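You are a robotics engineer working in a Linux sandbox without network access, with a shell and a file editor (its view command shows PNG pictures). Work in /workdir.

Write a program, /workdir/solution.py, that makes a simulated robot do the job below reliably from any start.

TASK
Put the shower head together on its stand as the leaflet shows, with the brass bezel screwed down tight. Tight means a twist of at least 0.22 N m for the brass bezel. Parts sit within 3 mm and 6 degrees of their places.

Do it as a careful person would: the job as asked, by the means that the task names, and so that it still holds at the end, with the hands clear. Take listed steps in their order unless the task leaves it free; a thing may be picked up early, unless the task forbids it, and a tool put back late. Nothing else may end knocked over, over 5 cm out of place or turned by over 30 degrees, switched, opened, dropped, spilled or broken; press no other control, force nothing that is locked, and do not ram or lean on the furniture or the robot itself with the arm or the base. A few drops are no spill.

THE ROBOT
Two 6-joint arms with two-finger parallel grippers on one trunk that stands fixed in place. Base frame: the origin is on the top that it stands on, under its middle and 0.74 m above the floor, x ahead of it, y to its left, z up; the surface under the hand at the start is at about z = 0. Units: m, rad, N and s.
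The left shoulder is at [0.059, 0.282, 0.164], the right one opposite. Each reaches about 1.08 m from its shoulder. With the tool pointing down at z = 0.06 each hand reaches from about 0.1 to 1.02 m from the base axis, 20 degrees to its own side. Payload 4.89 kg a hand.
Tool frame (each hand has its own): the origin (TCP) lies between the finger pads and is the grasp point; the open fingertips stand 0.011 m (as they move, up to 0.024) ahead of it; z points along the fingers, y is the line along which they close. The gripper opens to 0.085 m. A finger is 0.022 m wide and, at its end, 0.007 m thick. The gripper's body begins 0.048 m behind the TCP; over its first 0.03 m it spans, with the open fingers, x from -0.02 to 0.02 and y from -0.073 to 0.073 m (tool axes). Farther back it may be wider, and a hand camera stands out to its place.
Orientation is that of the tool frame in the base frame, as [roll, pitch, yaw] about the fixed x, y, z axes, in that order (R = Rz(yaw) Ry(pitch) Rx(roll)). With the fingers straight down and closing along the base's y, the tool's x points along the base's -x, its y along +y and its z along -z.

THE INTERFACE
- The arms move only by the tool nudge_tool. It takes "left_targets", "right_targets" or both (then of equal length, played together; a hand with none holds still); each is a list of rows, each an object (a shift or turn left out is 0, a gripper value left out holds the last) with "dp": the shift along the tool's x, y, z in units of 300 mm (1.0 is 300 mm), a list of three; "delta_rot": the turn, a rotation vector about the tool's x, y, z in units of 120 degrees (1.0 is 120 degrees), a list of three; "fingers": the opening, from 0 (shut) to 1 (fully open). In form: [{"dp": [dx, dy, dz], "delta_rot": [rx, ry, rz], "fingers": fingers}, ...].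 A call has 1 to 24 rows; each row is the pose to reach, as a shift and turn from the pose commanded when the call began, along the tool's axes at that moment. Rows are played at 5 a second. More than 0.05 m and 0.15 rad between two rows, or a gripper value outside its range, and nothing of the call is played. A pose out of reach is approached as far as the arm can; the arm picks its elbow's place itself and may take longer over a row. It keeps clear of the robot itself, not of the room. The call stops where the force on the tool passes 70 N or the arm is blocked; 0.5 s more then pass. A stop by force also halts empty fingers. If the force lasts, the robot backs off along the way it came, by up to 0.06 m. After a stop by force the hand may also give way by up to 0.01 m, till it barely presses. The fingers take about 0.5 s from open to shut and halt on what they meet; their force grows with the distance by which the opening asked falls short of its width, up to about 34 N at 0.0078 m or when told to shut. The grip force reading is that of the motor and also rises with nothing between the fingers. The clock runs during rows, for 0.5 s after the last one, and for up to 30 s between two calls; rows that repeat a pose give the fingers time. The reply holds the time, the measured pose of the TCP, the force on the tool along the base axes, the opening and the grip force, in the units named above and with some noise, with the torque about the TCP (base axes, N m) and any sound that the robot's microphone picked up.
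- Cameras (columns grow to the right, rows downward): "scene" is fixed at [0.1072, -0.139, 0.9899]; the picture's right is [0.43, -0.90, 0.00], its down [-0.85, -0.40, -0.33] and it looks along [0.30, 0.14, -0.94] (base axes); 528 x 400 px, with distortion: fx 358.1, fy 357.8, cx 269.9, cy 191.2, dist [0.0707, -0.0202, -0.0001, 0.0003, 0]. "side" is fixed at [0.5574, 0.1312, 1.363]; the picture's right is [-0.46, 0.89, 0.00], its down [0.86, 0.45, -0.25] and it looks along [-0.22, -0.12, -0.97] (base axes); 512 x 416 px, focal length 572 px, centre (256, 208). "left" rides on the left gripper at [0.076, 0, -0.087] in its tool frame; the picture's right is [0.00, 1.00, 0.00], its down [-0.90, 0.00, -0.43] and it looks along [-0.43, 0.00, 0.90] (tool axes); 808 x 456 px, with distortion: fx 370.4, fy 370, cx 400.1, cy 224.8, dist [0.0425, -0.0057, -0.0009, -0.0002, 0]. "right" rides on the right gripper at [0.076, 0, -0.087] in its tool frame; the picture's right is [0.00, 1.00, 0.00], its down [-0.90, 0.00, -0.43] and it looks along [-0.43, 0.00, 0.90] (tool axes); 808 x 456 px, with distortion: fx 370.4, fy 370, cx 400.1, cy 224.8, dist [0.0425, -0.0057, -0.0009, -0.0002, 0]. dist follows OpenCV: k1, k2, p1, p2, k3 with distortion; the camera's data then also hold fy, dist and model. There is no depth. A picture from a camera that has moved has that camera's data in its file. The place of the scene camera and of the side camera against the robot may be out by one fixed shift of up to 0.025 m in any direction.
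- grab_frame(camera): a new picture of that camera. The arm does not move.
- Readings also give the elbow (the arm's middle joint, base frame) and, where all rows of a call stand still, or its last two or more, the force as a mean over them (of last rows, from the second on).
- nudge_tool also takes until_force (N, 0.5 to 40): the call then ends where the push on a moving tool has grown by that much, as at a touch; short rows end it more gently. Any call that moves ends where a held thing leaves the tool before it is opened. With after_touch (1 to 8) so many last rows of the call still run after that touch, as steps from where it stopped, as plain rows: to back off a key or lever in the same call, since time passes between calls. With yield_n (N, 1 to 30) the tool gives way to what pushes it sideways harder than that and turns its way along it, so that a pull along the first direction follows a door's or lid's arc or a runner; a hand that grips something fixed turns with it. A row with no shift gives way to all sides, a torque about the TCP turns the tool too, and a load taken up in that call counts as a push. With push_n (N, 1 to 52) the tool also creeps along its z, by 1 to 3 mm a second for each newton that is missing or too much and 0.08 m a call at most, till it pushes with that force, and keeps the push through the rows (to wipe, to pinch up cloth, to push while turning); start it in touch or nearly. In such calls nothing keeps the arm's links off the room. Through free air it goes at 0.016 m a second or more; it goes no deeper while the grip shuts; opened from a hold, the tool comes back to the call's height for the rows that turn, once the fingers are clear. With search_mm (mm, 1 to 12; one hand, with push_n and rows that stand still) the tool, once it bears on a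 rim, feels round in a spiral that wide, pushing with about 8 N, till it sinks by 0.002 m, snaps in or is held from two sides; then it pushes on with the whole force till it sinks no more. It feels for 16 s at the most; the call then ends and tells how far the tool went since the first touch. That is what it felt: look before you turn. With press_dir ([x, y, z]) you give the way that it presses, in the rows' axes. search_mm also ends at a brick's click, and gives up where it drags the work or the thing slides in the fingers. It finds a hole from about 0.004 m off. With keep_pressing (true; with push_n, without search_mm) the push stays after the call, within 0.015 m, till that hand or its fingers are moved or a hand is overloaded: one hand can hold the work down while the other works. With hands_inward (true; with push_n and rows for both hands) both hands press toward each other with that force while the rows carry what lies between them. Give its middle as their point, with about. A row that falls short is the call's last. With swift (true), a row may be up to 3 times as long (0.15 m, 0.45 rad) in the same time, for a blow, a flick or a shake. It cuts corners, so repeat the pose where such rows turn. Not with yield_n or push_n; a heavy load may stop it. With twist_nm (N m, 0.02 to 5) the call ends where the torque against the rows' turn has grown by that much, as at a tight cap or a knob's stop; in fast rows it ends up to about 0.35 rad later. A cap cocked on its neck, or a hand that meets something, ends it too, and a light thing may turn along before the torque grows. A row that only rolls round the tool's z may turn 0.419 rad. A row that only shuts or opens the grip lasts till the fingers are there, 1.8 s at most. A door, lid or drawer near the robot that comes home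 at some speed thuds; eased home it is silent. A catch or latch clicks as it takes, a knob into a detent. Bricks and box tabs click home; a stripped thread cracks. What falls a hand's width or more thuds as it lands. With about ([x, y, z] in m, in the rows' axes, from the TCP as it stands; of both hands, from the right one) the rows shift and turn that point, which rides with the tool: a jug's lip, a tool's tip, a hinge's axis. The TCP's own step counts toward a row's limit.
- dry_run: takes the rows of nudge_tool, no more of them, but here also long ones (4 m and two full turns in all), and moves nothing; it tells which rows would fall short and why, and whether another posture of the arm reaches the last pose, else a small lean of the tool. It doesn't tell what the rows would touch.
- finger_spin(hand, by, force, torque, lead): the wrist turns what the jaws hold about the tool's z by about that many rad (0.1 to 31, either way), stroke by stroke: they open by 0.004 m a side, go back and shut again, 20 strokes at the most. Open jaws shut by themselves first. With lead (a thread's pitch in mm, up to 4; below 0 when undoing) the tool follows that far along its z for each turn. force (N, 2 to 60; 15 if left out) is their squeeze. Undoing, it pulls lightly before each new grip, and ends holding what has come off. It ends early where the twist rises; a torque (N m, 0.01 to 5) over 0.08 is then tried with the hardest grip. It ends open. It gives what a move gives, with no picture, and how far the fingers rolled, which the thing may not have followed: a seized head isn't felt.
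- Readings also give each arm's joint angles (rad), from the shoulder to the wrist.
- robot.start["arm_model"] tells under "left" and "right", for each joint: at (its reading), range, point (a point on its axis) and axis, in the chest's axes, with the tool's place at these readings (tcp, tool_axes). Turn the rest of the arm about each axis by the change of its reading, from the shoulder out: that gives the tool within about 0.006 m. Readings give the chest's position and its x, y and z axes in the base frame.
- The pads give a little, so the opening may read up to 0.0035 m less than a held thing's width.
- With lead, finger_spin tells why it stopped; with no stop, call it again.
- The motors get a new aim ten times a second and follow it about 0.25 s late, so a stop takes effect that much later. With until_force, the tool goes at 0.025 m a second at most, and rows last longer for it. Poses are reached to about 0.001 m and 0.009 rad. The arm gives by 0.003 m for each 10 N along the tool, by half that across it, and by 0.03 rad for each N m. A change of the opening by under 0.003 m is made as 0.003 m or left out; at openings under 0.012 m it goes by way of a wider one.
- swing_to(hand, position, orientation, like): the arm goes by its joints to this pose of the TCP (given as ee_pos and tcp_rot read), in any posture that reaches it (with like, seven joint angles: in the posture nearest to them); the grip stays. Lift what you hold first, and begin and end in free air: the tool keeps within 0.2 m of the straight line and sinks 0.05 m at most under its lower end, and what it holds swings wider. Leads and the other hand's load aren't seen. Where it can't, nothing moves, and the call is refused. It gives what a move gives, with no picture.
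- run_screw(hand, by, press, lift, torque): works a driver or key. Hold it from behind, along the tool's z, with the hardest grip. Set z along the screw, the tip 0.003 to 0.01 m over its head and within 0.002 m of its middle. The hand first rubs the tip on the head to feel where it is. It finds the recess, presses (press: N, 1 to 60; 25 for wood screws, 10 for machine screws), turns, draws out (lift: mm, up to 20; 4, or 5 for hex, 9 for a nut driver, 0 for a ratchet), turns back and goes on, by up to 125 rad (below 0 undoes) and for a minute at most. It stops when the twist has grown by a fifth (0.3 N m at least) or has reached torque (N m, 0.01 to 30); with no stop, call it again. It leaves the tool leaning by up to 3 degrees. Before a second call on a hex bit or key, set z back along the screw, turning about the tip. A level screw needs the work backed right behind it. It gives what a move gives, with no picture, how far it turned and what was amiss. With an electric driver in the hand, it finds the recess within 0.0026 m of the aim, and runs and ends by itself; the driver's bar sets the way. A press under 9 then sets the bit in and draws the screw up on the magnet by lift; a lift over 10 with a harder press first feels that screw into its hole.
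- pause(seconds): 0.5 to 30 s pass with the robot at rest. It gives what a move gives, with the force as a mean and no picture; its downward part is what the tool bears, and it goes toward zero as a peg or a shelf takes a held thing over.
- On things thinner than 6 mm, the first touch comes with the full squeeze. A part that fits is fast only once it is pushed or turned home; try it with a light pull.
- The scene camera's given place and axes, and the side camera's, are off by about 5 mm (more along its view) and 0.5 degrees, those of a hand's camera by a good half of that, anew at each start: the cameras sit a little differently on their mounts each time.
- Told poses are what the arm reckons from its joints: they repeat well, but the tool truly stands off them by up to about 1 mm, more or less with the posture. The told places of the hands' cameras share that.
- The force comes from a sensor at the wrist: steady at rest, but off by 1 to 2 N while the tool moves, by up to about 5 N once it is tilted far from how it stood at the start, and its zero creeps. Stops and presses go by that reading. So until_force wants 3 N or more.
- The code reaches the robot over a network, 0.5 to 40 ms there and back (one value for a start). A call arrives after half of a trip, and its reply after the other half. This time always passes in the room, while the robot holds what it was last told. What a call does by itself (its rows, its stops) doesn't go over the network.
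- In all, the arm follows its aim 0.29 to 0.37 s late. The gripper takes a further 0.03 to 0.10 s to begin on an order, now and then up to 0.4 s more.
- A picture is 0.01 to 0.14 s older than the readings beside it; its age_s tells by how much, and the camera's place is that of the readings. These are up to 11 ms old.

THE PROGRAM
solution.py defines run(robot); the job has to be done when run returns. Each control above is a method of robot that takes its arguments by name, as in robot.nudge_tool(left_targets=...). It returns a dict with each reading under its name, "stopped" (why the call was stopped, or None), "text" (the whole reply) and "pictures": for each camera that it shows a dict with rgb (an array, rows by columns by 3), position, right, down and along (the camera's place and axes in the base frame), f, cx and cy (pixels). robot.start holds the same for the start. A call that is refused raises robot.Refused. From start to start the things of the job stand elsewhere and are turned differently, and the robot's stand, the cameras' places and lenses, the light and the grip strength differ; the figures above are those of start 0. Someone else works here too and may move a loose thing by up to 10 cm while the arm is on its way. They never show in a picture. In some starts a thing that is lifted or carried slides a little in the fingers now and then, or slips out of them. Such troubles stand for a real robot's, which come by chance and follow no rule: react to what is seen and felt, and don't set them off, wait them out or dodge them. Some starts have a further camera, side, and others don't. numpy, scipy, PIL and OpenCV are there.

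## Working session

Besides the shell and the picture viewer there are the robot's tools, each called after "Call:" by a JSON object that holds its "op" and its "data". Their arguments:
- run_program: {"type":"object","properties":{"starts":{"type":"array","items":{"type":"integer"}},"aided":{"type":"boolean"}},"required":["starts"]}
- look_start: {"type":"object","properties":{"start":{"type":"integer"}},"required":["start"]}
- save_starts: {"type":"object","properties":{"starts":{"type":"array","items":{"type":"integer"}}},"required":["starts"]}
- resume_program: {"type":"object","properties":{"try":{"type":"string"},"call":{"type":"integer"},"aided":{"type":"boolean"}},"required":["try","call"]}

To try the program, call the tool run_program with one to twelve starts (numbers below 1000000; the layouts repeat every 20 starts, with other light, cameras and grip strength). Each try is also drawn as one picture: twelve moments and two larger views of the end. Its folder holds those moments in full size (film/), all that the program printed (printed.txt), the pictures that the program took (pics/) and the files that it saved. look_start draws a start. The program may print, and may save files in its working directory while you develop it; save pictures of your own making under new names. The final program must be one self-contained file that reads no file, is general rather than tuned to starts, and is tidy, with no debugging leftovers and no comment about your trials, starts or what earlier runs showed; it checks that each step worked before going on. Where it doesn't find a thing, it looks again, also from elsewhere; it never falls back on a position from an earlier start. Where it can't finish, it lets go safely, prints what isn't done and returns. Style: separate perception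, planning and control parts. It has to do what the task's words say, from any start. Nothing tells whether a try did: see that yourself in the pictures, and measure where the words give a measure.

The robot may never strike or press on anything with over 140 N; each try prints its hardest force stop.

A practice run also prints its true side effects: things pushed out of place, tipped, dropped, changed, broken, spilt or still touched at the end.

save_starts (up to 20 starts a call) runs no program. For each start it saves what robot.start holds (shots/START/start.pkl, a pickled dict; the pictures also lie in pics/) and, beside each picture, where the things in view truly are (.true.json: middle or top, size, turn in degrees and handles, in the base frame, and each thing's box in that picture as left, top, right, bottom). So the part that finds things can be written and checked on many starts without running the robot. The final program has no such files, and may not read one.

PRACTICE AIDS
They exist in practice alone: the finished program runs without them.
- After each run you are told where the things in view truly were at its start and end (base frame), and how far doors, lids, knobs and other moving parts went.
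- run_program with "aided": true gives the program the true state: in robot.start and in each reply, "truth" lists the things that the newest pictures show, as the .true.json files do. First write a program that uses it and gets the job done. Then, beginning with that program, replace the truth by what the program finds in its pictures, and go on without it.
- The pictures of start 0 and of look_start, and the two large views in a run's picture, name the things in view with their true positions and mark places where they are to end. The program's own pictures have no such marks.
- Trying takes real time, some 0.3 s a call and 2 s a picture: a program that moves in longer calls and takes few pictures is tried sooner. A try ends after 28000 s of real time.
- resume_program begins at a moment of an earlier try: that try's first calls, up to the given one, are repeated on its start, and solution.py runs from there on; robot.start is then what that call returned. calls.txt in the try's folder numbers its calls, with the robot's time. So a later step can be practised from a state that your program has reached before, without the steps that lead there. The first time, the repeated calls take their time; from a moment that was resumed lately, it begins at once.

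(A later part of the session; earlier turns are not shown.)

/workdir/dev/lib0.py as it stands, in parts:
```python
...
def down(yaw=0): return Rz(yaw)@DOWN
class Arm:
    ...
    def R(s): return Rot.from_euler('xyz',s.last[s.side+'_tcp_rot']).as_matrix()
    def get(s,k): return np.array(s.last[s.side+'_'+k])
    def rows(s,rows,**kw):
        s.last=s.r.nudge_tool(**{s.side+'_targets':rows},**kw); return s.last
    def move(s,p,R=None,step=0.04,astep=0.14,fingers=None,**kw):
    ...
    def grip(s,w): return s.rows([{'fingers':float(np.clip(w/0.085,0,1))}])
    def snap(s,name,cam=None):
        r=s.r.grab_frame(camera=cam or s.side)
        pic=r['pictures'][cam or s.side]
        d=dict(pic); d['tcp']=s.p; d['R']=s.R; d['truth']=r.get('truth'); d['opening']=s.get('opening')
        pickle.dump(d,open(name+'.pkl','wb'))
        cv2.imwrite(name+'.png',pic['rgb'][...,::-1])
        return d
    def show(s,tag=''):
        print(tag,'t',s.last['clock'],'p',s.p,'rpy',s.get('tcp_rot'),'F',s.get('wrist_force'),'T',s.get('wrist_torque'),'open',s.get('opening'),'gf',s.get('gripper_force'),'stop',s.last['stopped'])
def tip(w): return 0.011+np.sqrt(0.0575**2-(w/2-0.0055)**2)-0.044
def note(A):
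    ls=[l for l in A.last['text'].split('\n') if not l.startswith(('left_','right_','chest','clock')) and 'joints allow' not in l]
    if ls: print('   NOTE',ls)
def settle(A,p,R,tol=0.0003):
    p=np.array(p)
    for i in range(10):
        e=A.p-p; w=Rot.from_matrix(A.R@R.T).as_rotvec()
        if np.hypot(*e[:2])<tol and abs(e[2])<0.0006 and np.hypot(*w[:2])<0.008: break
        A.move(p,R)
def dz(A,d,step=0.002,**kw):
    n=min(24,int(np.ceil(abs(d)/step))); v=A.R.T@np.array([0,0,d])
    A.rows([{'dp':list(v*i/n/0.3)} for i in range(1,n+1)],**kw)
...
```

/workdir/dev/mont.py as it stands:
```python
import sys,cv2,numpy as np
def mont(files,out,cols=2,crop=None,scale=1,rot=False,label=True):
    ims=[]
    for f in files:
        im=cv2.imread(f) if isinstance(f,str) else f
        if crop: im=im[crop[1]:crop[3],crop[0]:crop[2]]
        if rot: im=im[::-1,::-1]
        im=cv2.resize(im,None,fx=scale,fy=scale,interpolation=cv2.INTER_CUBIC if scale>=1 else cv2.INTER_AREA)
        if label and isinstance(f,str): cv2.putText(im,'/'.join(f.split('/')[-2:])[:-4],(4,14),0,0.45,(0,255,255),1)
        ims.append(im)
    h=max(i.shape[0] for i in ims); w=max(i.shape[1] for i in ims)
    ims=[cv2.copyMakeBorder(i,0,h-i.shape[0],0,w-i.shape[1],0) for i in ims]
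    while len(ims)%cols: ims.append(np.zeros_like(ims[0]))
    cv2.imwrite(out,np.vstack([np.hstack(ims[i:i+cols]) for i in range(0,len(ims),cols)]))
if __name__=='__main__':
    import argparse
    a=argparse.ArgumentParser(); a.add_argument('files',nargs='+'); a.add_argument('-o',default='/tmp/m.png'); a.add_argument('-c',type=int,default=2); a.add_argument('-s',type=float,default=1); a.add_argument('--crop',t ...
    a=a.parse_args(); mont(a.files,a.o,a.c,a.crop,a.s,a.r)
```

View /tmp/m.png

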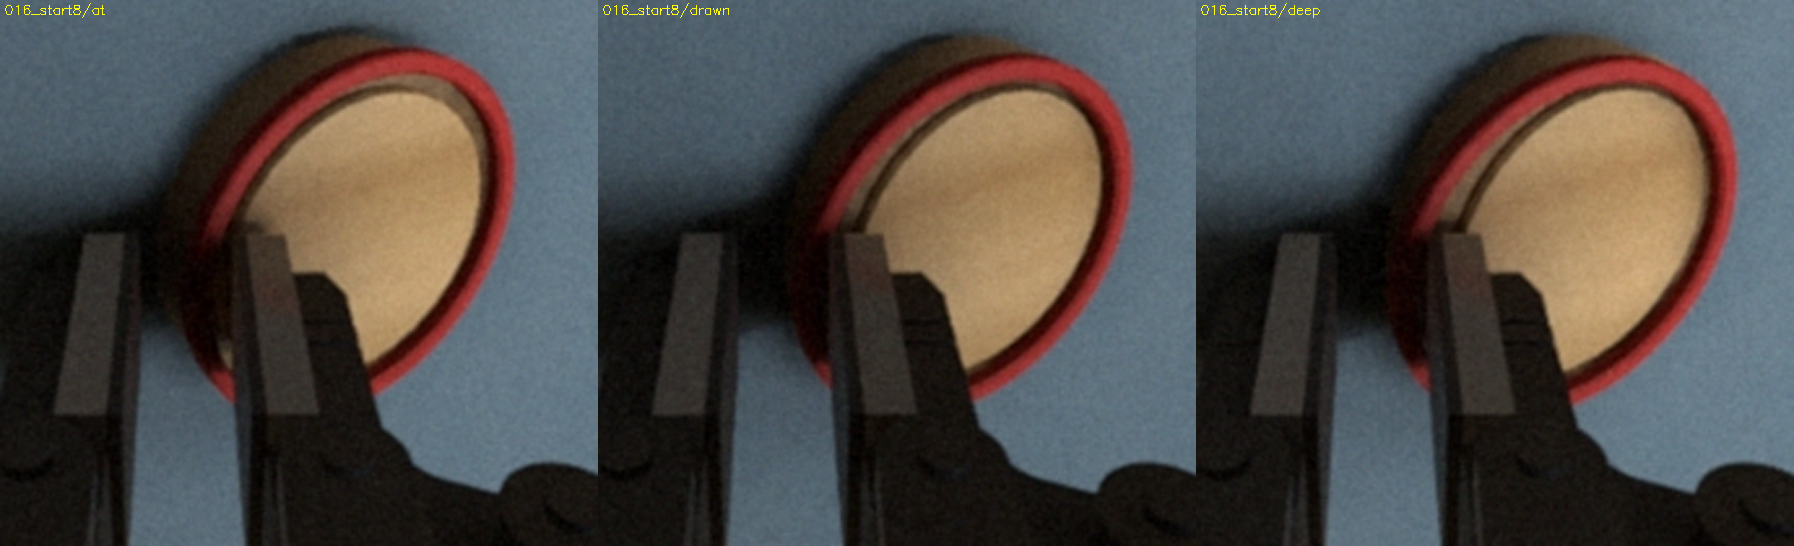

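```bash
cd /workdir && cat >> dev/lib0.py <<'EOF'
def shift(A,v,step=0.002,**kw):
    v=np.array(v); n=min(24,int(np.ceil(np.linalg.norm(v)/step))); v=A.R.T@v
    A.rows([{'dp':list(v*i/n/0.3)} for i in range(1,n+1)],**kw)
up=np.array([0,0,1.])
def lean(th,out):
    n=np.cos(th)*out-np.sin(th)*up; t=-np.sin(th)*out-np.cos(th)*up; y=-n
    return n,t,np.array([np.cross(y,t),y,t]).T
def st(A,tag,names=('sealing ring','nozzle plate')):
    out=[(t['name'][:6],t['centre'],t['tilt'],t['foot_top_z']) for t in A.last.get('truth',[]) if t['name'] in names]
    print(tag,'p',A.p,'F',A.get('wrist_force'),'open',A.get('opening'),A.get('gripper_force'),out,(A.last['stopped'] or '')[30:60])
def look(A,name=None):
    d=A.snap(name or 'tmp'); A.last['truth']=d['truth']
EOF
cat > dev/e9.py <<'EOF'
def run(robot):
    A=Arm(robot,'right'); R=down(0)
    c=np.array([0.315,-0.24,0]); sh=np.array([0.335,-0.035,0])
    A.move([c[0],c[1],0.08],R); look(A)
    out=np.array([0,-1.,0]); n,t,Rg=lean(np.radians(38),out)
    W=0.011
    B=c+out*0.0235+up*0.021
    E=B-0.001*out
    tcp=E+W/2*n-tip(W)*t
    A.grip(W); W=float(A.get('opening')); tcp=E+W/2*n-tip(W)*t
    def edge(): e=A.p+tip(W)*t-W/2*n-B; return np.array([e@out,e[2],e@n,e@t])*1e3
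    A.move(tcp+0.02*up,Rg); settle(A,tcp+0.004*up,Rg); shift(A,-0.007*up,0.0005,until_force=3); st(A,'at'); print(edge()); look(A,'at')
    shift(A,0.0025*out+0.0003*up,0.001); st(A,'drawn'); print(edge())
    shift(A,0.003*t,0.0003,until_force=3); st(A,'deep'); print(edge()); look(A,'deep')
    shift(A,-(W-0.0043)/2*n,0.001); st(A,'back'); print(edge())
    A.grip(0); st(A,'grip'); look(A,'grip')
    dz(A,0.006); st(A,'up'); dz(A,0.02,0.005); look(A,'up'); st(A,'up')
    r=[x for x in A.last['truth'] if x['name']=='sealing ring'][0]
    off=A.p-r['centre']
    A.move(A.p+0.11*up,Rg); st(A,'high')
    g=sh+up*0.135+off
    A.move(g+0.02*up,Rg); settle(A,g,Rg); look(A,'over'); st(A,'over')
    dz(A,-0.02,0.001,until_force=3); look(A,'touch'); st(A,'touch')
    dz(A,0.001); st(A,'back')
    A.grip(0.013); look(A,'open'); st(A,'open')
    dz(A,0.03); look(A,'up2'); st(A,'up')
    A.move(sh+0.18*up,R); look(A,'look'); st(A,'look')
EOF
cat dev/lib0.py dev/e9.py > solution.py
```

```text
(no output)
```

Call:
{"op": "resume_program", "data": {"try": "007_start8", "call": 130, "aided": true}}

```text
start 8: the program ran to its end; ended at 162 s after 33 calls; force stops 0; side effects: none; picture: runs/017_start8/film.png
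truly, at the start (base frame, m): filter screen middle [0.252, -0.149, 0.019], turned 34.0 degrees; swirl insert middle [0.453, -0.065, 0.018], turned 154.0 degrees; nozzle plate middle [0.485, 0.035, 0.018], turned -178.0 degrees; sealing ring middle [0.315, -0.24, 0.021], turned -90.0 degrees; brass bezel middle [0.444, -0.227, 0.018], turned 14.0 degrees; shower head leaflet middle [0.636, 0.001, 0.133], turned -90.0 degrees; shower head shell middle [0.335, -0.035, 0.062], turned -90.0 degrees; shower head board middle [0.37, -0.035, 0.011], turned -90.0 degrees
truly, at the end (base frame, m): nozzle plate middle [0.334, -0.035, 0.119], turned -178.0 degrees; sealing ring middle [0.335, -0.036, 0.104], turned -90.0 degrees; brass bezel middle [0.444, -0.227, 0.018], turned 14.0 degrees; shower head shell middle [0.335, -0.035, 0.062], turned -90.0 degrees; shower head board middle [0.37, -0.035, 0.011], turned -90.0 degrees; shower head leaflet middle [0.636, 0.001, 0.133], turned -90.0 degrees
 p [ 0.315  -0.284   0.0354] F [ 0.6 -1.1  0.3] open 0.0104 0.1 [('nozzle', [0.334, -0.035, 0.119], 0, [0.111, 0.126]), ('sealin', [0.315, -0.242, 0.021], 1, [0.018, 0.024])] 
[ 1.3191 -1.7042  2.0887  0.5308]
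deep p [ 0.3151 -0.284   0.0352] F [ 1.1 -0.9  0.7] open 0.0104 0.0 [('nozzle', [0.334, -0.035, 0.119], 0, [0.111, 0.126]), ('sealin', [0.315, -0.242, 0.021], 2, [0.018, 0.024])]  the force on the tool changed
[ 1.3191 -1.9042  2.2118  0.6884]
back p [ 0.3146 -0.2815  0.0373] F [ 0.6 -1.6  0.2] open 0.0104 0.0 [('nozzle', [0.334, -0.035, 0.119], 0, [0.111, 0.126]), ('sealin', [0.315, -0.242, 0.021], 0, [0.019, 0.023])] 
[-1.1809  0.1958 -1.0511  0.5727]
grip p [ 0.3146 -0.2816  0.0373] F [ 0.2 -1.7  0.9] open 0.0053 28.4 [('nozzle', [0.334, -0.035, 0.119], 0, [0.111, 0.126]), ('sealin', [0.315, -0.242, 0.021], 1, [0.019, 0.023])] 
up p [ 0.3147 -0.2812  0.0432] F [ 0.3 -1.8 -0.5] open 0.0053 28.7 [('nozzle', [0.334, -0.035, 0.119], 0, [0.111, 0.126]), ('sealin', [0.315, -0.242, 0.027], 1, [0.024, 0.029])] 
up p [ 0.3146 -0.2813  0.0623] F [ 0.7 -1.2 -0.2] open 0.0053 28.6 [('nozzle', [0.334, -0.035, 0.119], 0, [0.111, 0.126]), ('sealin', [0.315, -0.242, 0.045], 1, [0.043, 0.048])] 
high p [ 0.3147 -0.2813  0.0622] F [ 0.8 -1.3  0. ] open 0.0053 28.6 [('nozzle', [0.334, -0.035, 0.119], 0, [0.111, 0.126]), ('sealin', [0.315, -0.242, 0.045], 1, [0.043, 0.048])] 
over p [ 0.3344 -0.0744  0.1525] F [ 0.3 -1.4  0.1] open 0.0053 28.6 [('nozzle', [0.334, -0.035, 0.119], 0, [0.111, 0.126]), ('sealin', [0.335, -0.035, 0.136], 2, [0.133, 0.139])] 
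touch p [ 0.3343 -0.0744  0.1406] F [ 0.6 -1.6  0.7] open 0.0053 28.8 [('nozzle', [0.334, -0.035, 0.118], 0, [0.111, 0.126]), ('sealin', [0.335, -0.035, 0.124], 2, [0.121, 0.127])] : the force on the tool change
back p [ 0.3342 -0.0744  0.1415] F [ 0.7 -1.   0.6] open 0.0053 28.1 [('nozzle', [0.334, -0.035, 0.119], 0, [0.111, 0.126]), ('sealin', [0.335, -0.034, 0.125], 2, [0.122, 0.128])] 
open p [ 0.3342 -0.0745  0.1415] F [ 0.6 -1.   0.6] open 0.0128 0.1 [('nozzle', [0.334, -0.035, 0.119], 0, [0.111, 0.126]), ('sealin', [0.335, -0.036, 0.104], 0, [0.102, 0.106])] 
up p [ 0.3347 -0.0745  0.1714] F [ 0.8 -1.3 -0.1] open 0.0128 0.0 [('nozzle', [0.334, -0.035, 0.119], 0, [0.111, 0.126]), ('sealin', [0.335, -0.036, 0.104], 0, [0.102, 0.106])] 
look p [ 0.3345 -0.0343  0.1802] F [ 0.2 -0.2  0.4] open 0.0128 0.1 [('nozzle', [0.334, -0.035, 0.119], 0, [0.111, 0.126]), ('sealin', [0.335, -0.036, 0.104], 0, [0.102, 0.106])]
```

```bash
cd /workdir && head -5 runs/017_start8/printed.txt | cut -c1-250; tail -36 runs/017_start8/calls.txt; python dev/mont.py runs/017_start8/{at,grip,up,touch,open,look}.png -o /tmp/m.png -c 3 --crop 270 130 600 400 -s 1.8
```

```text
at p [ 0.3152 -0.2819  0.0357] F [ 0.3 -1.1  0.7] open 0.0109 0.2 [('nozzle', [0.334, -0.035, 0.119], 0, [0.111, 0.126]), ('sealin', [0.315, -0.24, 0.021], 0, [0.019, 0.023])] : the force on the tool change
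[-0.7809 -1.4042  0.2492  1.5873]
drawn p [ 0.315  -0.284   0.0354] F [ 0.6 -1.1  0.3] open 0.0104 0.1 [('nozzle', [0.334, -0.035, 0.119], 0, [0.111, 0.126]), ('sealin', [0.315, -0.242, 0.021], 1, [0.018, 0.024])] 
[ 1.3191 -1.7042  2.0887  0.5308]
deep p [ 0.3151 -0.284   0.0352] F [ 1.1 -0.9  0.7] open 0.0104 0.0 [('nozzle', [0.334, -0.035, 0.119], 0, [0.111, 0.126]), ('sealin', [0.315, -0.242, 0.021], 2, [0.018, 0.024])]  the force on the tool changed
128 123.5 s grab_frame
129 124.4 s nudge_tool
130 126.3 s nudge_tool
131 127.7 s nudge_tool
132 127.8 s grab_frame
133 128.9 s nudge_tool
134 130.5 s nudge_tool
135 131.4 s nudge_tool
136 132.3 s nudge_tool
137 135.5 s nudge_tool
138 135.6 s grab_frame
139 136.9 s nudge_tool
140 138.5 s nudge_tool
141 138.6 s grab_frame
142 140.0 s nudge_tool
143 141.1 s nudge_tool
144 141.1 s grab_frame
145 142.4 s nudge_tool
146 143.9 s nudge_tool
147 143.9 s grab_frame
148 144.8 s nudge_tool
149 146.7 s nudge_tool
150 147.5 s nudge_tool
151 148.4 s nudge_tool
152 149.3 s nudge_tool
153 150.1 s nudge_tool
154 150.2 s grab_frame
155 153.7 s nudge_tool
156 153.8 s grab_frame
157 154.7 s nudge_tool
158 156.2 s nudge_tool
159 156.2 s grab_frame
160 159.9 s nudge_tool
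161 159.9 s grab_frame
162 161.6 s nudge_tool
163 161.6 s grab_frame
```

View /tmp/m.png

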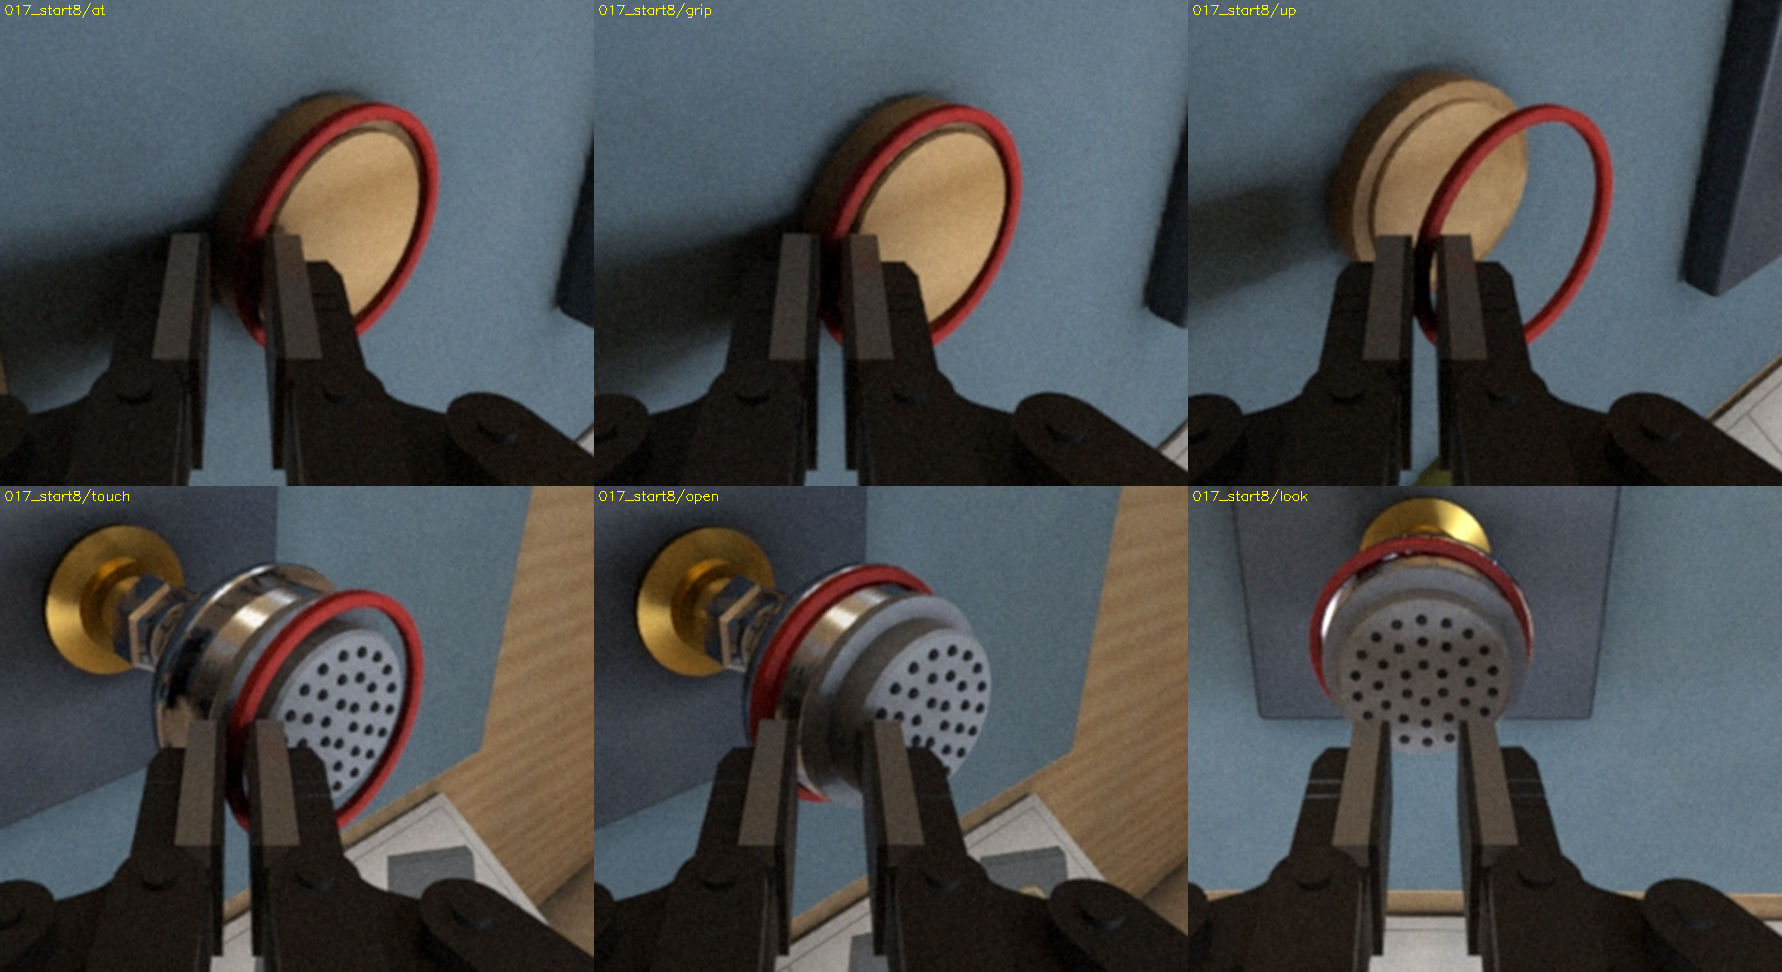

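```bash
cd /workdir && cat > dev/e10.py <<'EOF'
def run(robot):
    A=Arm(robot,'right'); A.rows([{}]); print(A.last['text'])
    v=A.R.T@up*0.11
    r=robot.dry_run(right_targets=[{'dp':list(v*i/3/0.3)} for i in (1,2,3)]); print(r.keys()); print(r['text'])
    A.move(A.p+0.11*up); print(A.last['text'])
EOF
cat dev/lib0.py dev/e10.py > solution.py
```

```text
(no output)
```

Call:
{"op": "resume_program", "data": {"try": "017_start8", "call": 146, "aided": true}}

```text
start 8: the program ran to its end; ended at 146 s after 3 calls; force stops 0; side effects: sh seal is still touched; picture: runs/018_start8/film.png
truly, at the start (base frame, m): filter screen middle [0.252, -0.149, 0.019], turned 34.0 degrees; swirl insert middle [0.453, -0.065, 0.018], turned 154.0 degrees; nozzle plate middle [0.485, 0.035, 0.018], turned -178.0 degrees; sealing ring middle [0.315, -0.24, 0.021], turned -90.0 degrees; brass bezel middle [0.444, -0.227, 0.018], turned 14.0 degrees; shower head leaflet middle [0.636, 0.001, 0.133], turned -90.0 degrees; shower head shell middle [0.335, -0.035, 0.062], turned -90.0 degrees; shower head board middle [0.37, -0.035, 0.011], turned -90.0 degrees
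truly, at the end (base frame, m): nozzle plate middle [0.334, -0.035, 0.119], turned -178.0 degrees; sealing ring middle [0.315, -0.242, 0.045], turned -90.0 degrees; brass bezel middle [0.444, -0.227, 0.018], turned 14.0 degrees; shower head shell middle [0.335, -0.035, 0.062], turned -90.0 degrees; shower head board middle [0.37, -0.035, 0.011], turned -90.0 degrees; shower head leaflet middle [0.636, 0.001, 0.133], turned -90.0 degrees
clock: 144.8
left_ee_pos: [0.4496, 0.4499, 0.3999]
left_tcp_rot: [-3.141, 0.001, 3.141]
left_wrist_force: [-0.6, 0.0, -0.3]
left_mean force: [-0.23, 0.09, -0.13]
left_wrist_torque: [-0.01, -0.11, 0.0]
left_opening: 0.0852
left_gripper_force: 0.0
left_joint angles: [-0.428, -0.284, 0.0, 1.676, 1.393, 1.571, -0.428]
left_elbow: [-0.0449, 0.3639, 0.572]
right_ee_pos: [0.3146, -0.2813, 0.0623]
right_tcp_rot: [2.478, -0.003, -3.141]
right_wrist_force: [0.5, -1.4, -0.2]
right_mean force: [0.62, -1.33, -0.08]
right_wrist_torque: [0.25, 0.04, 0.04]
right_opening: 0.0053
right_gripper_force: 28.9
right_joint angles: [-0.593, -0.4, 0.0, 2.704, 1.89, 1.037, -0.709]
right_elbow: [-0.0728, -0.322, 0.5559]
right joints allow a turn about the tool's z of: [0.0, -2.269]
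chest position: [-0.0001, -0.0002, 0.1641]
chest axes: [[1.0, 0.0, 0.0], [0.0, 1.0, 0.0], [0.0, 0.0, 1.0]]
dict_keys(['stopped', 'text', 'right hand would fall short', 'truth', 'pictures'])
right hand would fall short: row 1, 2, 3 (row 1: the arm would meet the robot's body; short by 0.037 m and 0.0 rad; another posture of the arm reaches the last pose)
clock: 145.6
left_ee_pos: [0.4496, 0.4499, 0.3999]
left_tcp_rot: [-3.141, 0.001, 3.141]
left_wrist_force: [-0.3, 0.0, -0.3]
left_wrist_torque: [0.0, -0.07, 0.0]
left_opening: 0.0852
left_gripper_force: 0.1
left_joint angles: [-0.428, -0.284, 0.0, 1.676, 1.393, 1.569, -0.428]
left_elbow: [-0.0449, 0.3639, 0.572]
right_ee_pos: [0.3146, -0.2814, 0.0623]
right_tcp_rot: [2.478, -0.002, -3.141]
right_wrist_force: [0.8, -1.2, 0.0]
right_wrist_torque: [0.22, 0.07, 0.09]
right_opening: 0.0053
right_gripper_force: 28.1
right_joint angles: [-0.593, -0.4, 0.0, 2.704, 1.89, 1.037, -0.709]
right_elbow: [-0.0728, -0.322, 0.5559]
right hand out of reach, approached as far as the arm can: row 1 (row 1: the arm would meet the robot's body; short by 0.037 m and 0.0 rad)
right joints allow a turn about the tool's z of: [0.0, -2.269]
chest position: [-0.0001, -0.0002, 0.1641]
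chest axes: [[1.0, 0.0, 0.0], [0.0, 1.0, 0.0], [0.0, 0.0, 1.0]]
```

```bash
cd /workdir && cat > dev/e11.py <<'EOF'
def run(robot):
    A=Arm(robot,'right'); R=down(0); N=('brass bezel','sealing ring','nozzle plate','shower head shell')
    A.rows([{}]); look(A)
    c=np.array([0.444,-0.227,0]); sh=np.array([0.335,-0.035,0]); w=0.06
    A.move(c+0.2*up,R); A.grip(0.072); A.move(c+0.07*up,R); settle(A,c+(0.014+tip(w)+0.01)*up,R); dz(A,-0.01); A.grip(0.052); look(A); st(A,'grip',N)
    A.move(c+0.2*up,R); A.move(sh+0.2*up,R); A.move(sh+0.155*up,R); settle(A,sh+0.155*up,R); dz(A,-0.04,until_force=5); look(A,'in'); st(A,'touch',N)
    for k in range(3):
        A.last=robot.finger_spin(hand='right',by=6.28,lead=1.5,torque=0.3); print(A.last.keys()); note(A); A.show('spin'); look(A,f'spin{k}'); st(A,'spun',N); print([ (t['name'],t['yaw']) for t in A.last['truth']])
EOF
cat dev/lib0.py dev/e11.py > solution.py; python - <<'EOF'
import pickle,pprint
s=pickle.load(open('/workdir/shots/0/start.pkl','rb'))
pprint.pprint(s['arm_model'],width=200,compact=True)
print([k for k in s])
EOF
```

```text
{'left': {'at': [0.00367, 0.18658, 0.0, 1.46887, 1.65579, 1.57045, 0.00436],
          'axis': [[0.0, 0.0, -1.0], [0.0036, 1.0, 0.0], [0.0, 0.0, 0.0], [0.0036, 1.0, 0.0], [-0.0036, -1.0, 0.0], [1.0, -0.0036, 0.0004], [-0.0004, 0.0004, 1.0]],
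          'point': [[0.06, 0.42, 0.0], [0.0595, 0.282, 0.0], [0.0595, 0.282, 0.0], [0.1388, 0.4127, 0.4177], [0.5294, 0.4113, 0.3845], [0.5289, 0.2843, 0.3845], [0.629, 0.2839, 0.2846]],
          'range': [[-2.96706, 2.96706], [-1.65806, 1.95477], [0.0, 0.0], [0.03491, 2.86234], [-1.15192, 4.76475], [-2.96706, 2.96706], [-3.05433, 3.05433]],
          'slides': [False, False, False, False, False, False, False],
          'tcp': [0.629, 0.2839, 0.1425],
          'tool_axes': [[-1.0, -0.0007, -0.0004], [-0.0007, 1.0, -0.0004], [0.0004, -0.0004, -1.0]]},
 'right': {'at': [0.02339, 0.19059, 0.0, 1.44217, 1.63241, 1.5708, 0.02339],
           'axis': [[0.0, 0.0, 1.0], [-0.0233, 0.9997, 0.0], [0.0, 0.0, 0.0], [-0.0233, 0.9997, 0.0], [0.0233, -0.9997, 0.0], [-0.9997, -0.0233, 0.0004], [-0.0004, 0.0, -1.0]],
           'point': [[0.06, -0.42, 0.0], [0.0568, -0.282, 0.0], [0.0568, -0.282, 0.0], [0.1403, -0.4111, 0.4173], [0.5315, -0.402, 0.393], [0.5285, -0.275, 0.393], [0.6285, -0.2727, 0.293]],
           'range': [[-2.96706, 2.96706], [-1.65806, 1.95477], [0.0, 0.0], [0.03491, 2.86234], [-1.15192, 4.76475], [-2.96706, 2.96706], [-3.05433, 3.05433]],
           'slides': [False, False, False, False, False, False, False],
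           'tcp': [0.6284, -0.2727, 0.1509],
           'tool_axes': [[-1.0, 0.0001, 0.0004], [0.0001, 1.0, 0.0], [-0.0004, 0.0, -1.0]]}}
['stopped', 'text', 'clock', 'left_ee_pos', 'left_tcp_rot', 'left_wrist_force', 'left_wrist_torque', 'left_opening', 'left_gripper_force', 'left_joint angles', 'left_elbow', 'right_ee_pos', 'right_tcp_rot', 'right_wrist_force', 'right_wrist_torque', 'right_opening', 'right_gripper_force', 'right_joint angles', 'right_elbow', 'chest position', 'chest axes', 'pictures', 'arm_model']
```

Call:
{"op": "resume_program", "data": {"try": "017_start8", "call": 163, "aided": true}}

```text
start 8: the program ran to its end; ended at 283 s after 39 calls; force stops 0; side effects: none; picture: runs/019_start8/film.png
truly, at the start (base frame, m): filter screen middle [0.252, -0.149, 0.019], turned 34.0 degrees; swirl insert middle [0.453, -0.065, 0.018], turned 154.0 degrees; nozzle plate middle [0.485, 0.035, 0.018], turned -178.0 degrees; sealing ring middle [0.315, -0.24, 0.021], turned -90.0 degrees; brass bezel middle [0.444, -0.227, 0.018], turned 14.0 degrees; shower head leaflet middle [0.636, 0.001, 0.133], turned -90.0 degrees; shower head shell middle [0.335, -0.035, 0.062], turned -90.0 degrees; shower head board middle [0.37, -0.035, 0.011], turned -90.0 degrees
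truly, at the end (base frame, m): nozzle plate middle [0.336, -0.035, 0.119], turned 179.0 degrees; sealing ring middle [0.334, -0.036, 0.104], turned -90.0 degrees; brass bezel middle [0.335, -0.035, 0.113], turned 12.0 degrees; shower head shell middle [0.335, -0.035, 0.062], turned -90.0 degrees; shower head board middle [0.37, -0.035, 0.011], turned -90.0 degrees; shower head leaflet middle [0.636, 0.001, 0.133], turned -90.0 degrees
0.104], 0, [0.102, 0.106]), ('brass ', [0.335, -0.035, 0.117], 0, [0.11, 0.125]), ('shower', [0.335, -0.035, 0.062], 0, [0.01, 0.114])] 
[('nozzle plate', 179.0), ('sealing ring', -90.0), ('brass bezel', 11.0), ('shower head shell', -90.0), ('shower head board', -90.0), ('shower head leaflet', -90.0)]
dict_keys(['stopped', 'text', 'clock', 'left_ee_pos', 'left_tcp_rot', 'left_wrist_force', 'left_mean force', 'left_wrist_torque', 'left_opening', 'left_gripper_force', 'left_joint angles', 'left_elbow', 'right_ee_pos', 'right_tcp_rot', 'right_wrist_force', 'right_mean force', 'right_wrist_torque', 'right_opening', 'right_gripper_force', 'right_joint angles', 'right_elbow', 'chest position', 'chest axes', 'fingers rolled', 'strokes', 'truth', 'pictures'])
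   NOTE ['fingers rolled: 6.283', 'strokes: 4']
spin t 252.7 p [ 0.3346 -0.0349  0.13  ] rpy [-3.117  0.004 -3.142] F [-0.4  0.1  0.6] T [-0.01 -0.07  0.  ] open 0.0733 gf 0.1 stop None
spun p [ 0.3346 -0.0349  0.13  ] F [-0.4  0.1  0.6] open 0.0733 0.1 [('nozzle', [0.336, -0.035, 0.119], 0, [0.111, 0.126]), ('sealin', [0.334, -0.036, 0.104], 0, [0.102, 0.106]), ('brass ', [0.335, -0.035, 0.115], 0, [0.108, 0.123]), ('shower', [0.335, -0.035, 0.062], 0, [0.01, 0.114])] 
[('nozzle plate', 179.0), ('sealing ring', -90.0), ('brass bezel', 11.0), ('shower head shell', -90.0), ('shower head board', -90.0), ('shower head leaflet', -90.0)]
dict_keys(['stopped', 'text', 'clock', 'left_ee_pos', 'left_tcp_rot', 'left_wrist_force', 'left_mean force', 'left_wrist_torque', 'left_opening', 'left_gripper_force', 'left_joint angles', 'left_elbow', 'right_ee_pos', 'right_tcp_rot', 'right_wrist_force', 'right_mean force', 'right_wrist_torque', 'right_opening', 'right_gripper_force', 'right_joint angles', 'right_elbow', 'chest position', 'chest axes', 'fingers rolled', 'strokes', 'truth', 'pictures'])
   NOTE ['fingers rolled: 6.283', 'strokes: 4']
spin t 282.7 p [ 0.3347 -0.035   0.1277] rpy [-3.115  0.    -3.129] F [ 0.2 -0.3  0.6] T [0.05 0.02 0.  ] open 0.0733 gf 0.1 stop None
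spun p [ 0.3347 -0.035   0.1277] F [ 0.2 -0.3  0.6] open 0.0733 0.1 [('nozzle', [0.336, -0.035, 0.119], 0, [0.111, 0.126]), ('sealin', [0.334, -0.036, 0.104], 0, [0.102, 0.106]), ('brass ', [0.335, -0.035, 0.113], 0, [0.106, 0.121]), ('shower', [0.335, -0.035, 0.062], 0, [0.01, 0.114])] 
[('nozzle plate', 179.0), ('sealing ring', -90.0), ('brass bezel', 12.0), ('shower head shell', -90.0), ('shower head board', -90.0), ('shower head leaflet', -90.0)]
```

```bash
cd /workdir && cut -c1-330 runs/019_start8/printed.txt | grep -v dict_keys; tail -12 runs/019_start8/calls.txt; cat > dev/e12.py <<'EOF'
def run(robot):
    A=Arm(robot,'right'); R=down(0); N=('brass bezel','sealing ring','nozzle plate','shower head shell')
    for k,tq in enumerate([0.3,0.3,0.5,0.8,1.2,2.0]):
        A.last=robot.finger_spin(hand='right',by=6.28,lead=2,torque=tq); print('torque',tq); note(A); A.show('spin'); look(A,f'spin{k}'); print([ (t['name'][:6],t['yaw'],t['centre']) for t in A.last['truth']])
EOF
cat dev/lib0.py dev/e12.py > solution.py
```

```text
grip p [ 0.444  -0.2267  0.0322] F [ 0.  -0.5  1.1] open 0.0588 30.3 [('nozzle', [0.334, -0.035, 0.119], 0, [0.111, 0.126]), ('sealin', [0.335, -0.036, 0.104], 0, [0.102, 0.106]), ('brass ', [0.444, -0.227, 0.018], 0, [0.01, 0.025]), ('shower', [0.335, -0.035, 0.062], 0, [0.01, 0.114])] 
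touch p [ 0.3343 -0.035   0.134 ] F [ 0.3 -0.5  1.2] open 0.0585 29.9 [('nozzle', [0.336, -0.035, 0.119], 0, [0.111, 0.126]), ('sealin', [0.335, -0.036, 0.104], 0, [0.102, 0.106]), ('brass ', [0.335, -0.035, 0.119], 0, [0.112, 0.127]), ('shower', [0.335, -0.035, 0.062], 0, [0.01, 0.114])] : the force on the tool change
   NOTE ['fingers rolled: 6.283', 'strokes: 4']
spin t 224.2 p [ 0.3345 -0.0351  0.1319] rpy [-3.135  0.     3.14 ] F [ 0.  -0.2  0.2] T [ 0.05 -0.01  0.  ] open 0.0733 gf 0.1 stop None
spun p [ 0.3345 -0.0351  0.1319] F [ 0.  -0.2  0.2] open 0.0733 0.1 [('nozzle', [0.336, -0.035, 0.119], 0, [0.111, 0.126]), ('sealin', [0.334, -0.036, 0.104], 0, [0.102, 0.106]), ('brass ', [0.335, -0.035, 0.117], 0, [0.11, 0.125]), ('shower', [0.335, -0.035, 0.062], 0, [0.01, 0.114])] 
[('nozzle plate', 179.0), ('sealing ring', -90.0), ('brass bezel', 11.0), ('shower head shell', -90.0), ('shower head board', -90.0), ('shower head leaflet', -90.0)]
   NOTE ['fingers rolled: 6.283', 'strokes: 4']
spin t 252.7 p [ 0.3346 -0.0349  0.13  ] rpy [-3.117  0.004 -3.142] F [-0.4  0.1  0.6] T [-0.01 -0.07  0.  ] open 0.0733 gf 0.1 stop None
spun p [ 0.3346 -0.0349  0.13  ] F [-0.4  0.1  0.6] open 0.0733 0.1 [('nozzle', [0.336, -0.035, 0.119], 0, [0.111, 0.126]), ('sealin', [0.334, -0.036, 0.104], 0, [0.102, 0.106]), ('brass ', [0.335, -0.035, 0.115], 0, [0.108, 0.123]), ('shower', [0.335, -0.035, 0.062], 0, [0.01, 0.114])] 
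[('nozzle plate', 179.0), ('sealing ring', -90.0), ('brass bezel', 11.0), ('shower head shell', -90.0), ('shower head board', -90.0), ('shower head leaflet', -90.0)]
   NOTE ['fingers rolled: 6.283', 'strokes: 4']
spin t 282.7 p [ 0.3347 -0.035   0.1277] rpy [-3.115  0.    -3.129] F [ 0.2 -0.3  0.6] T [0.05 0.02 0.  ] open 0.0733 gf 0.1 stop None
spun p [ 0.3347 -0.035   0.1277] F [ 0.2 -0.3  0.6] open 0.0733 0.1 [('nozzle', [0.336, -0.035, 0.119], 0, [0.111, 0.126]), ('sealin', [0.334, -0.036, 0.104], 0, [0.102, 0.106]), ('brass ', [0.335, -0.035, 0.113], 0, [0.106, 0.121]), ('shower', [0.335, -0.035, 0.062], 0, [0.01, 0.114])] 
[('nozzle plate', 179.0), ('sealing ring', -90.0), ('brass bezel', 12.0), ('shower head shell', -90.0), ('shower head board', -90.0), ('shower head leaflet', -90.0)]
191 189.9 s nudge_tool
192 190.8 s nudge_tool
193 191.6 s nudge_tool
194 192.5 s nudge_tool
195 195.6 s nudge_tool
196 195.6 s grab_frame
197 224.2 s finger_spin
198 224.2 s grab_frame
199 252.7 s finger_spin
200 252.7 s grab_frame
201 282.7 s finger_spin
202 282.7 s grab_frame
```

Call:
{"op": "resume_program", "data": {"try": "019_start8", "call": 202, "aided": true}}

```text
start 8: the program ran to its end; ended at 423 s after 12 calls; force stops 0; side effects: sh face is still touched; picture: runs/020_start8/film.png
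truly, at the start (base frame, m): filter screen middle [0.252, -0.149, 0.019], turned 34.0 degrees; swirl insert middle [0.453, -0.065, 0.018], turned 154.0 degrees; nozzle plate middle [0.485, 0.035, 0.018], turned -178.0 degrees; sealing ring middle [0.315, -0.24, 0.021], turned -90.0 degrees; brass bezel middle [0.444, -0.227, 0.018], turned 14.0 degrees; shower head leaflet middle [0.636, 0.001, 0.133], turned -90.0 degrees; shower head shell middle [0.335, -0.035, 0.062], turned -90.0 degrees; shower head board middle [0.37, -0.035, 0.011], turned -90.0 degrees
truly, at the end (base frame, m): nozzle plate middle [0.334, -0.04, 0.119], turned -175.0 degrees; sealing ring middle [0.328, -0.031, 0.106], turned -96.0 degrees; brass bezel middle [0.334, -0.041, 0.114], turned 20.0 degrees; shower head shell middle [0.335, -0.04, 0.062], turned -102.0 degrees; shower head board middle [0.37, -0.035, 0.011], turned -90.0 degrees; shower head leaflet middle [0.636, 0.001, 0.133], turned -90.0 degrees
rs rolled: 0.087', 'strokes: 2', 'stopped: the twist at the wrist rose to the torque asked for']
spin t 306.9 p [ 0.3353 -0.0356  0.1284] rpy [-3.138  0.005  2.917] F [0.1 0.  0.4] T [0.02 0.   0.  ] open 0.0733 gf 0.1 stop the twist at the wrist rose to the torque asked for
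[('nozzle', -165.0, [0.335, -0.035, 0.119]), ('sealin', -86.0, [0.328, -0.028, 0.106]), ('brass ', 25.0, [0.335, -0.036, 0.115]), ('shower', -90.0, [0.335, -0.035, 0.062]), ('shower', -90.0, [0.37, -0.035, 0.011]), ('shower', -90.0, [0.636, 0.001, 0.133])]
torque 0.5
   NOTE ['fingers rolled: 1.396', 'strokes: 3', 'stopped: the twist at the wrist rose to the torque asked for']
spin t 323.0 p [ 0.3313 -0.0429  0.1302] rpy [-3.141 -0.002  0.843] F [-0.1  0.1  0.4] T [ 0.   -0.02  0.  ] open 0.0736 gf 0.0 stop the twist at the wrist rose to the torque asked for
[('nozzle', -173.0, [0.335, -0.039, 0.119]), ('sealin', -93.0, [0.328, -0.031, 0.106]), ('brass ', 19.0, [0.335, -0.039, 0.114]), ('shower', -98.0, [0.335, -0.039, 0.062]), ('shower', -90.0, [0.37, -0.035, 0.011]), ('shower', -90.0, [0.636, 0.001, 0.133])]
torque 0.8
   NOTE ['fingers rolled: 6.283', 'strokes: 4']
spin t 364.2 p [ 0.334  -0.0401  0.1334] rpy [ 3.14   0.005 -2.232] F [ 0.1 -0.2  0.5] T [0.06 0.   0.01] open 0.074 gf 0.1 stop None
[('nozzle', -175.0, [0.335, -0.04, 0.119]), ('sealin', -94.0, [0.327, -0.031, 0.105]), ('brass ', 20.0, [0.334, -0.04, 0.114]), ('shower', -100.0, [0.335, -0.04, 0.062]), ('shower', -90.0, [0.37, -0.035, 0.011]), ('shower', -90.0, [0.636, 0.001, 0.133])]
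torque 1.2
   NOTE ['fingers rolled: 6.283', 'strokes: 6']
spin t 405.9 p [ 0.3336 -0.0413  0.1345] rpy [ 3.126  0.007 -2.262] F [0.5 0.1 0.7] T [0.01 0.07 0.  ] open 0.0736 gf 0.1 stop None
[('nozzle', -176.0, [0.335, -0.04, 0.119]), ('sealin', -96.0, [0.328, -0.031, 0.105]), ('brass ', 19.0, [0.335, -0.04, 0.114]), ('shower', -102.0, [0.335, -0.04, 0.062]), ('shower', -90.0, [0.37, -0.035, 0.011]), ('shower', -90.0, [0.636, 0.001, 0.133])]
torque 2.0
   NOTE ['fingers rolled: 0.681', 'strokes: 1', 'stopped: the grip shut on nothing']
spin t 423.3 p [ 0.3339 -0.0411  0.1452] rpy [ 3.126  0.016 -2.086] F [0.5 0.6 0.4] T [-0.02  0.01  0.  ] open 0.0411 gf 30.6 stop the grip shut on nothing
[('nozzle', -175.0, [0.334, -0.04, 0.119]), ('sealin', -96.0, [0.328, -0.031, 0.106]), ('brass ', 20.0, [0.334, -0.041, 0.114]), ('shower', -102.0, [0.335, -0.04, 0.062]), ('shower', -90.0, [0.37, -0.035, 0.011]), ('shower', -90.0, [0.636, 0.001, 0.133])]
```

```bash
cd /workdir && head -8 runs/020_start8/printed.txt | cut -c1-300; python dev/mont.py runs/019_start8/spin2.png runs/020_start8/spin{0,1,2,3,5}.png -o /tmp/m.png -c 3 --crop 250 100 560 400 -s 1.8
```

```text
torque 0.3
   NOTE ['fingers rolled: 0.0', 'strokes: 2', 'stopped: the twist at the wrist rose to the torque asked for']
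spin t 295.1 p [ 0.3346 -0.0355  0.128 ] rpy [-3.131  0.     3.021] F [ 0.2 -0.1  0.9] T [0.03 0.02 0.01] open 0.0733 gf 0.1 stop the twist at the wrist rose to the torque asked for
[('nozzle', 179.0, [0.335, -0.035, 0.118]), ('sealin', -90.0, [0.334, -0.036, 0.104]), ('brass ', 3.0, [0.335, -0.035, 0.113]), ('shower', -90.0, [0.335, -0.035, 0.062]), ('shower', -90.0, [0.37, -0.035, 0.011]), ('shower', -90.0, [0.636, 0.001, 0.133])]
torque 0.3
   NOTE ['fingers rolled: 0.087', 'strokes: 2', 'stopped: the twist at the wrist rose to the torque asked for']
spin t 306.9 p [ 0.3353 -0.0356  0.1284] rpy [-3.138  0.005  2.917] F [0.1 0.  0.4] T [0.02 0.   0.  ] open 0.0733 gf 0.1 stop the twist at the wrist rose to the torque asked for
[('nozzle', -165.0, [0.335, -0.035, 0.119]), ('sealin', -86.0, [0.328, -0.028, 0.106]), ('brass ', 25.0, [0.335, -0.036, 0.115]), ('shower', -90.0, [0.335, -0.035, 0.062]), ('shower', -90.0, [0.37, -0.035, 0.011]), ('shower', -90.0, [0.636, 0.001, 0.133])]
```

View /tmp/m.png

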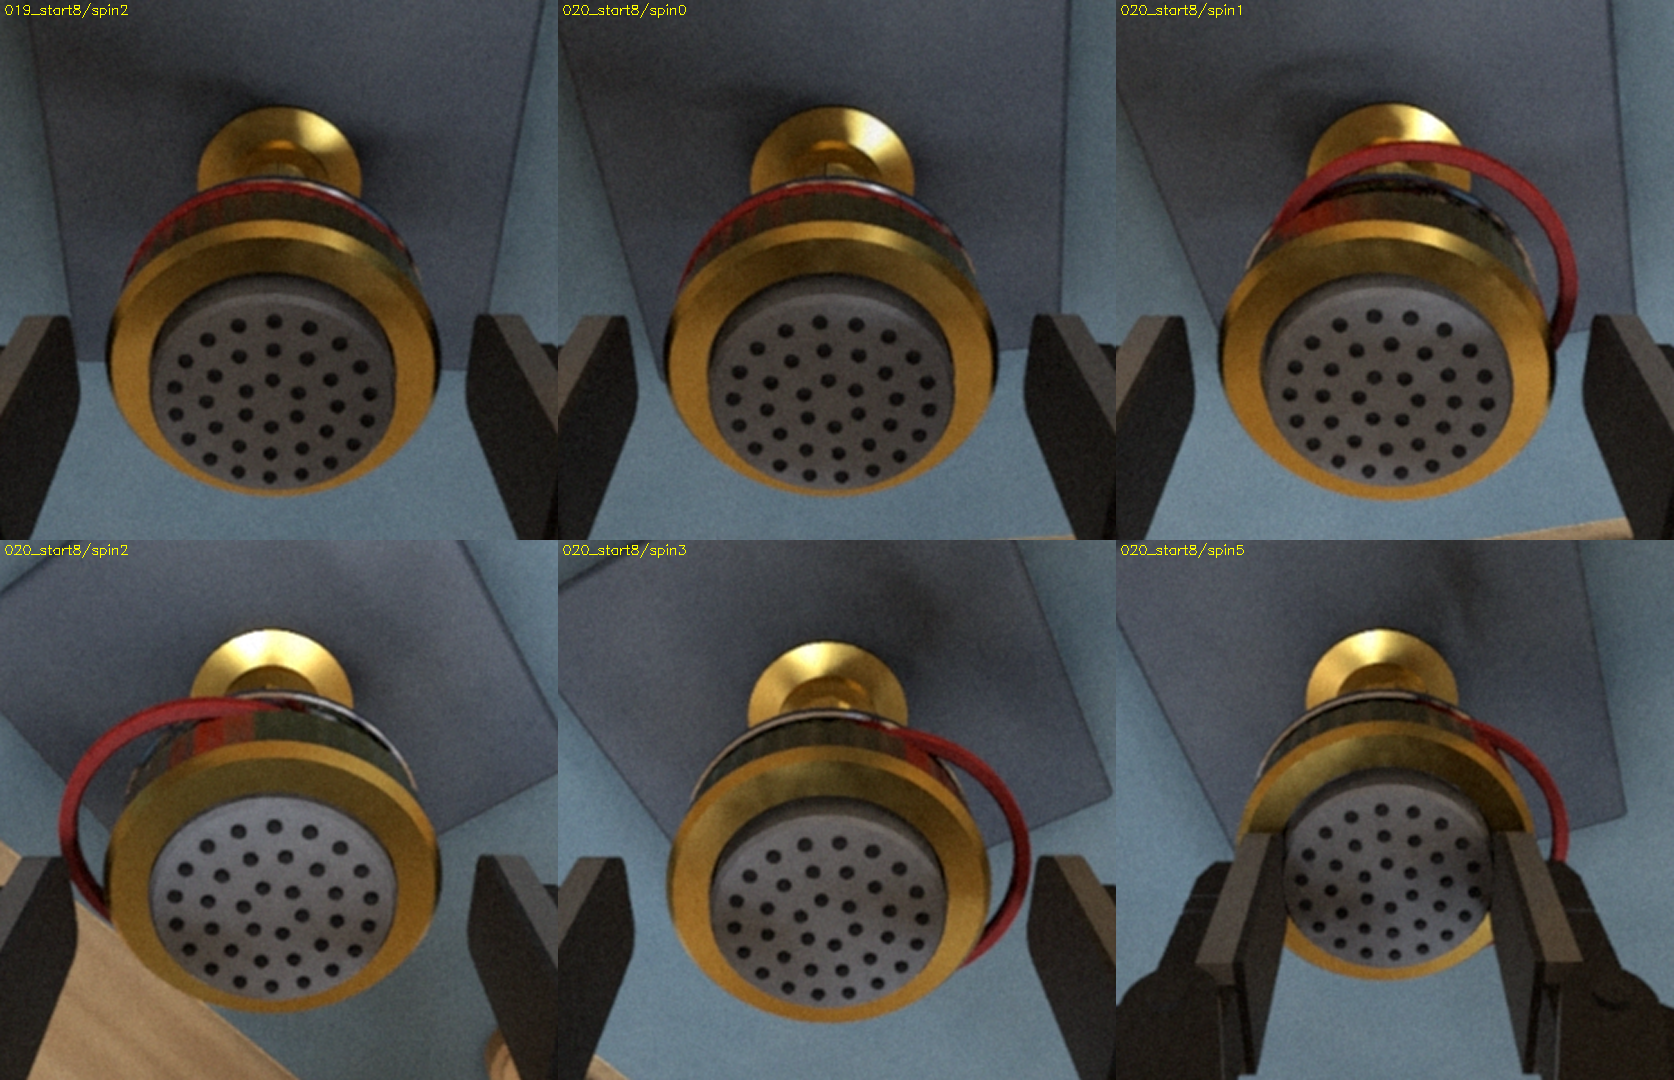

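```bash
cd /workdir && cat > dev/e13.py <<'EOF'
def run(robot):
    A=Arm(robot,'right'); R=down(0); N=('brass bezel','sealing ring','nozzle plate','shower head shell')
    A.rows([{}]); sh=np.array([0.335,-0.035,0])
    settle(A,sh+0.1290*up,R); look(A); A.grip(0.05)
    def rep(tag):
        print(tag,'yaw %.1f'%np.degrees(A.get('tcp_rot')[2]),A.p,'F',A.get('wrist_force'),'T',A.get('wrist_torque'),A.get('opening'),[(t['yaw'],t['centre']) for t in A.last['truth'] if t['name'] in N],A.last['stopped'] or ''); note(A)
    rep('grip')
    for k in range(22):
        A.rows([{'delta_rot':[0,0,1/120]},{'delta_rot':[0,0,2/120]}]); rep(k)
EOF
cat dev/lib0.py dev/e13.py > solution.py
```

```text
(no output)
```

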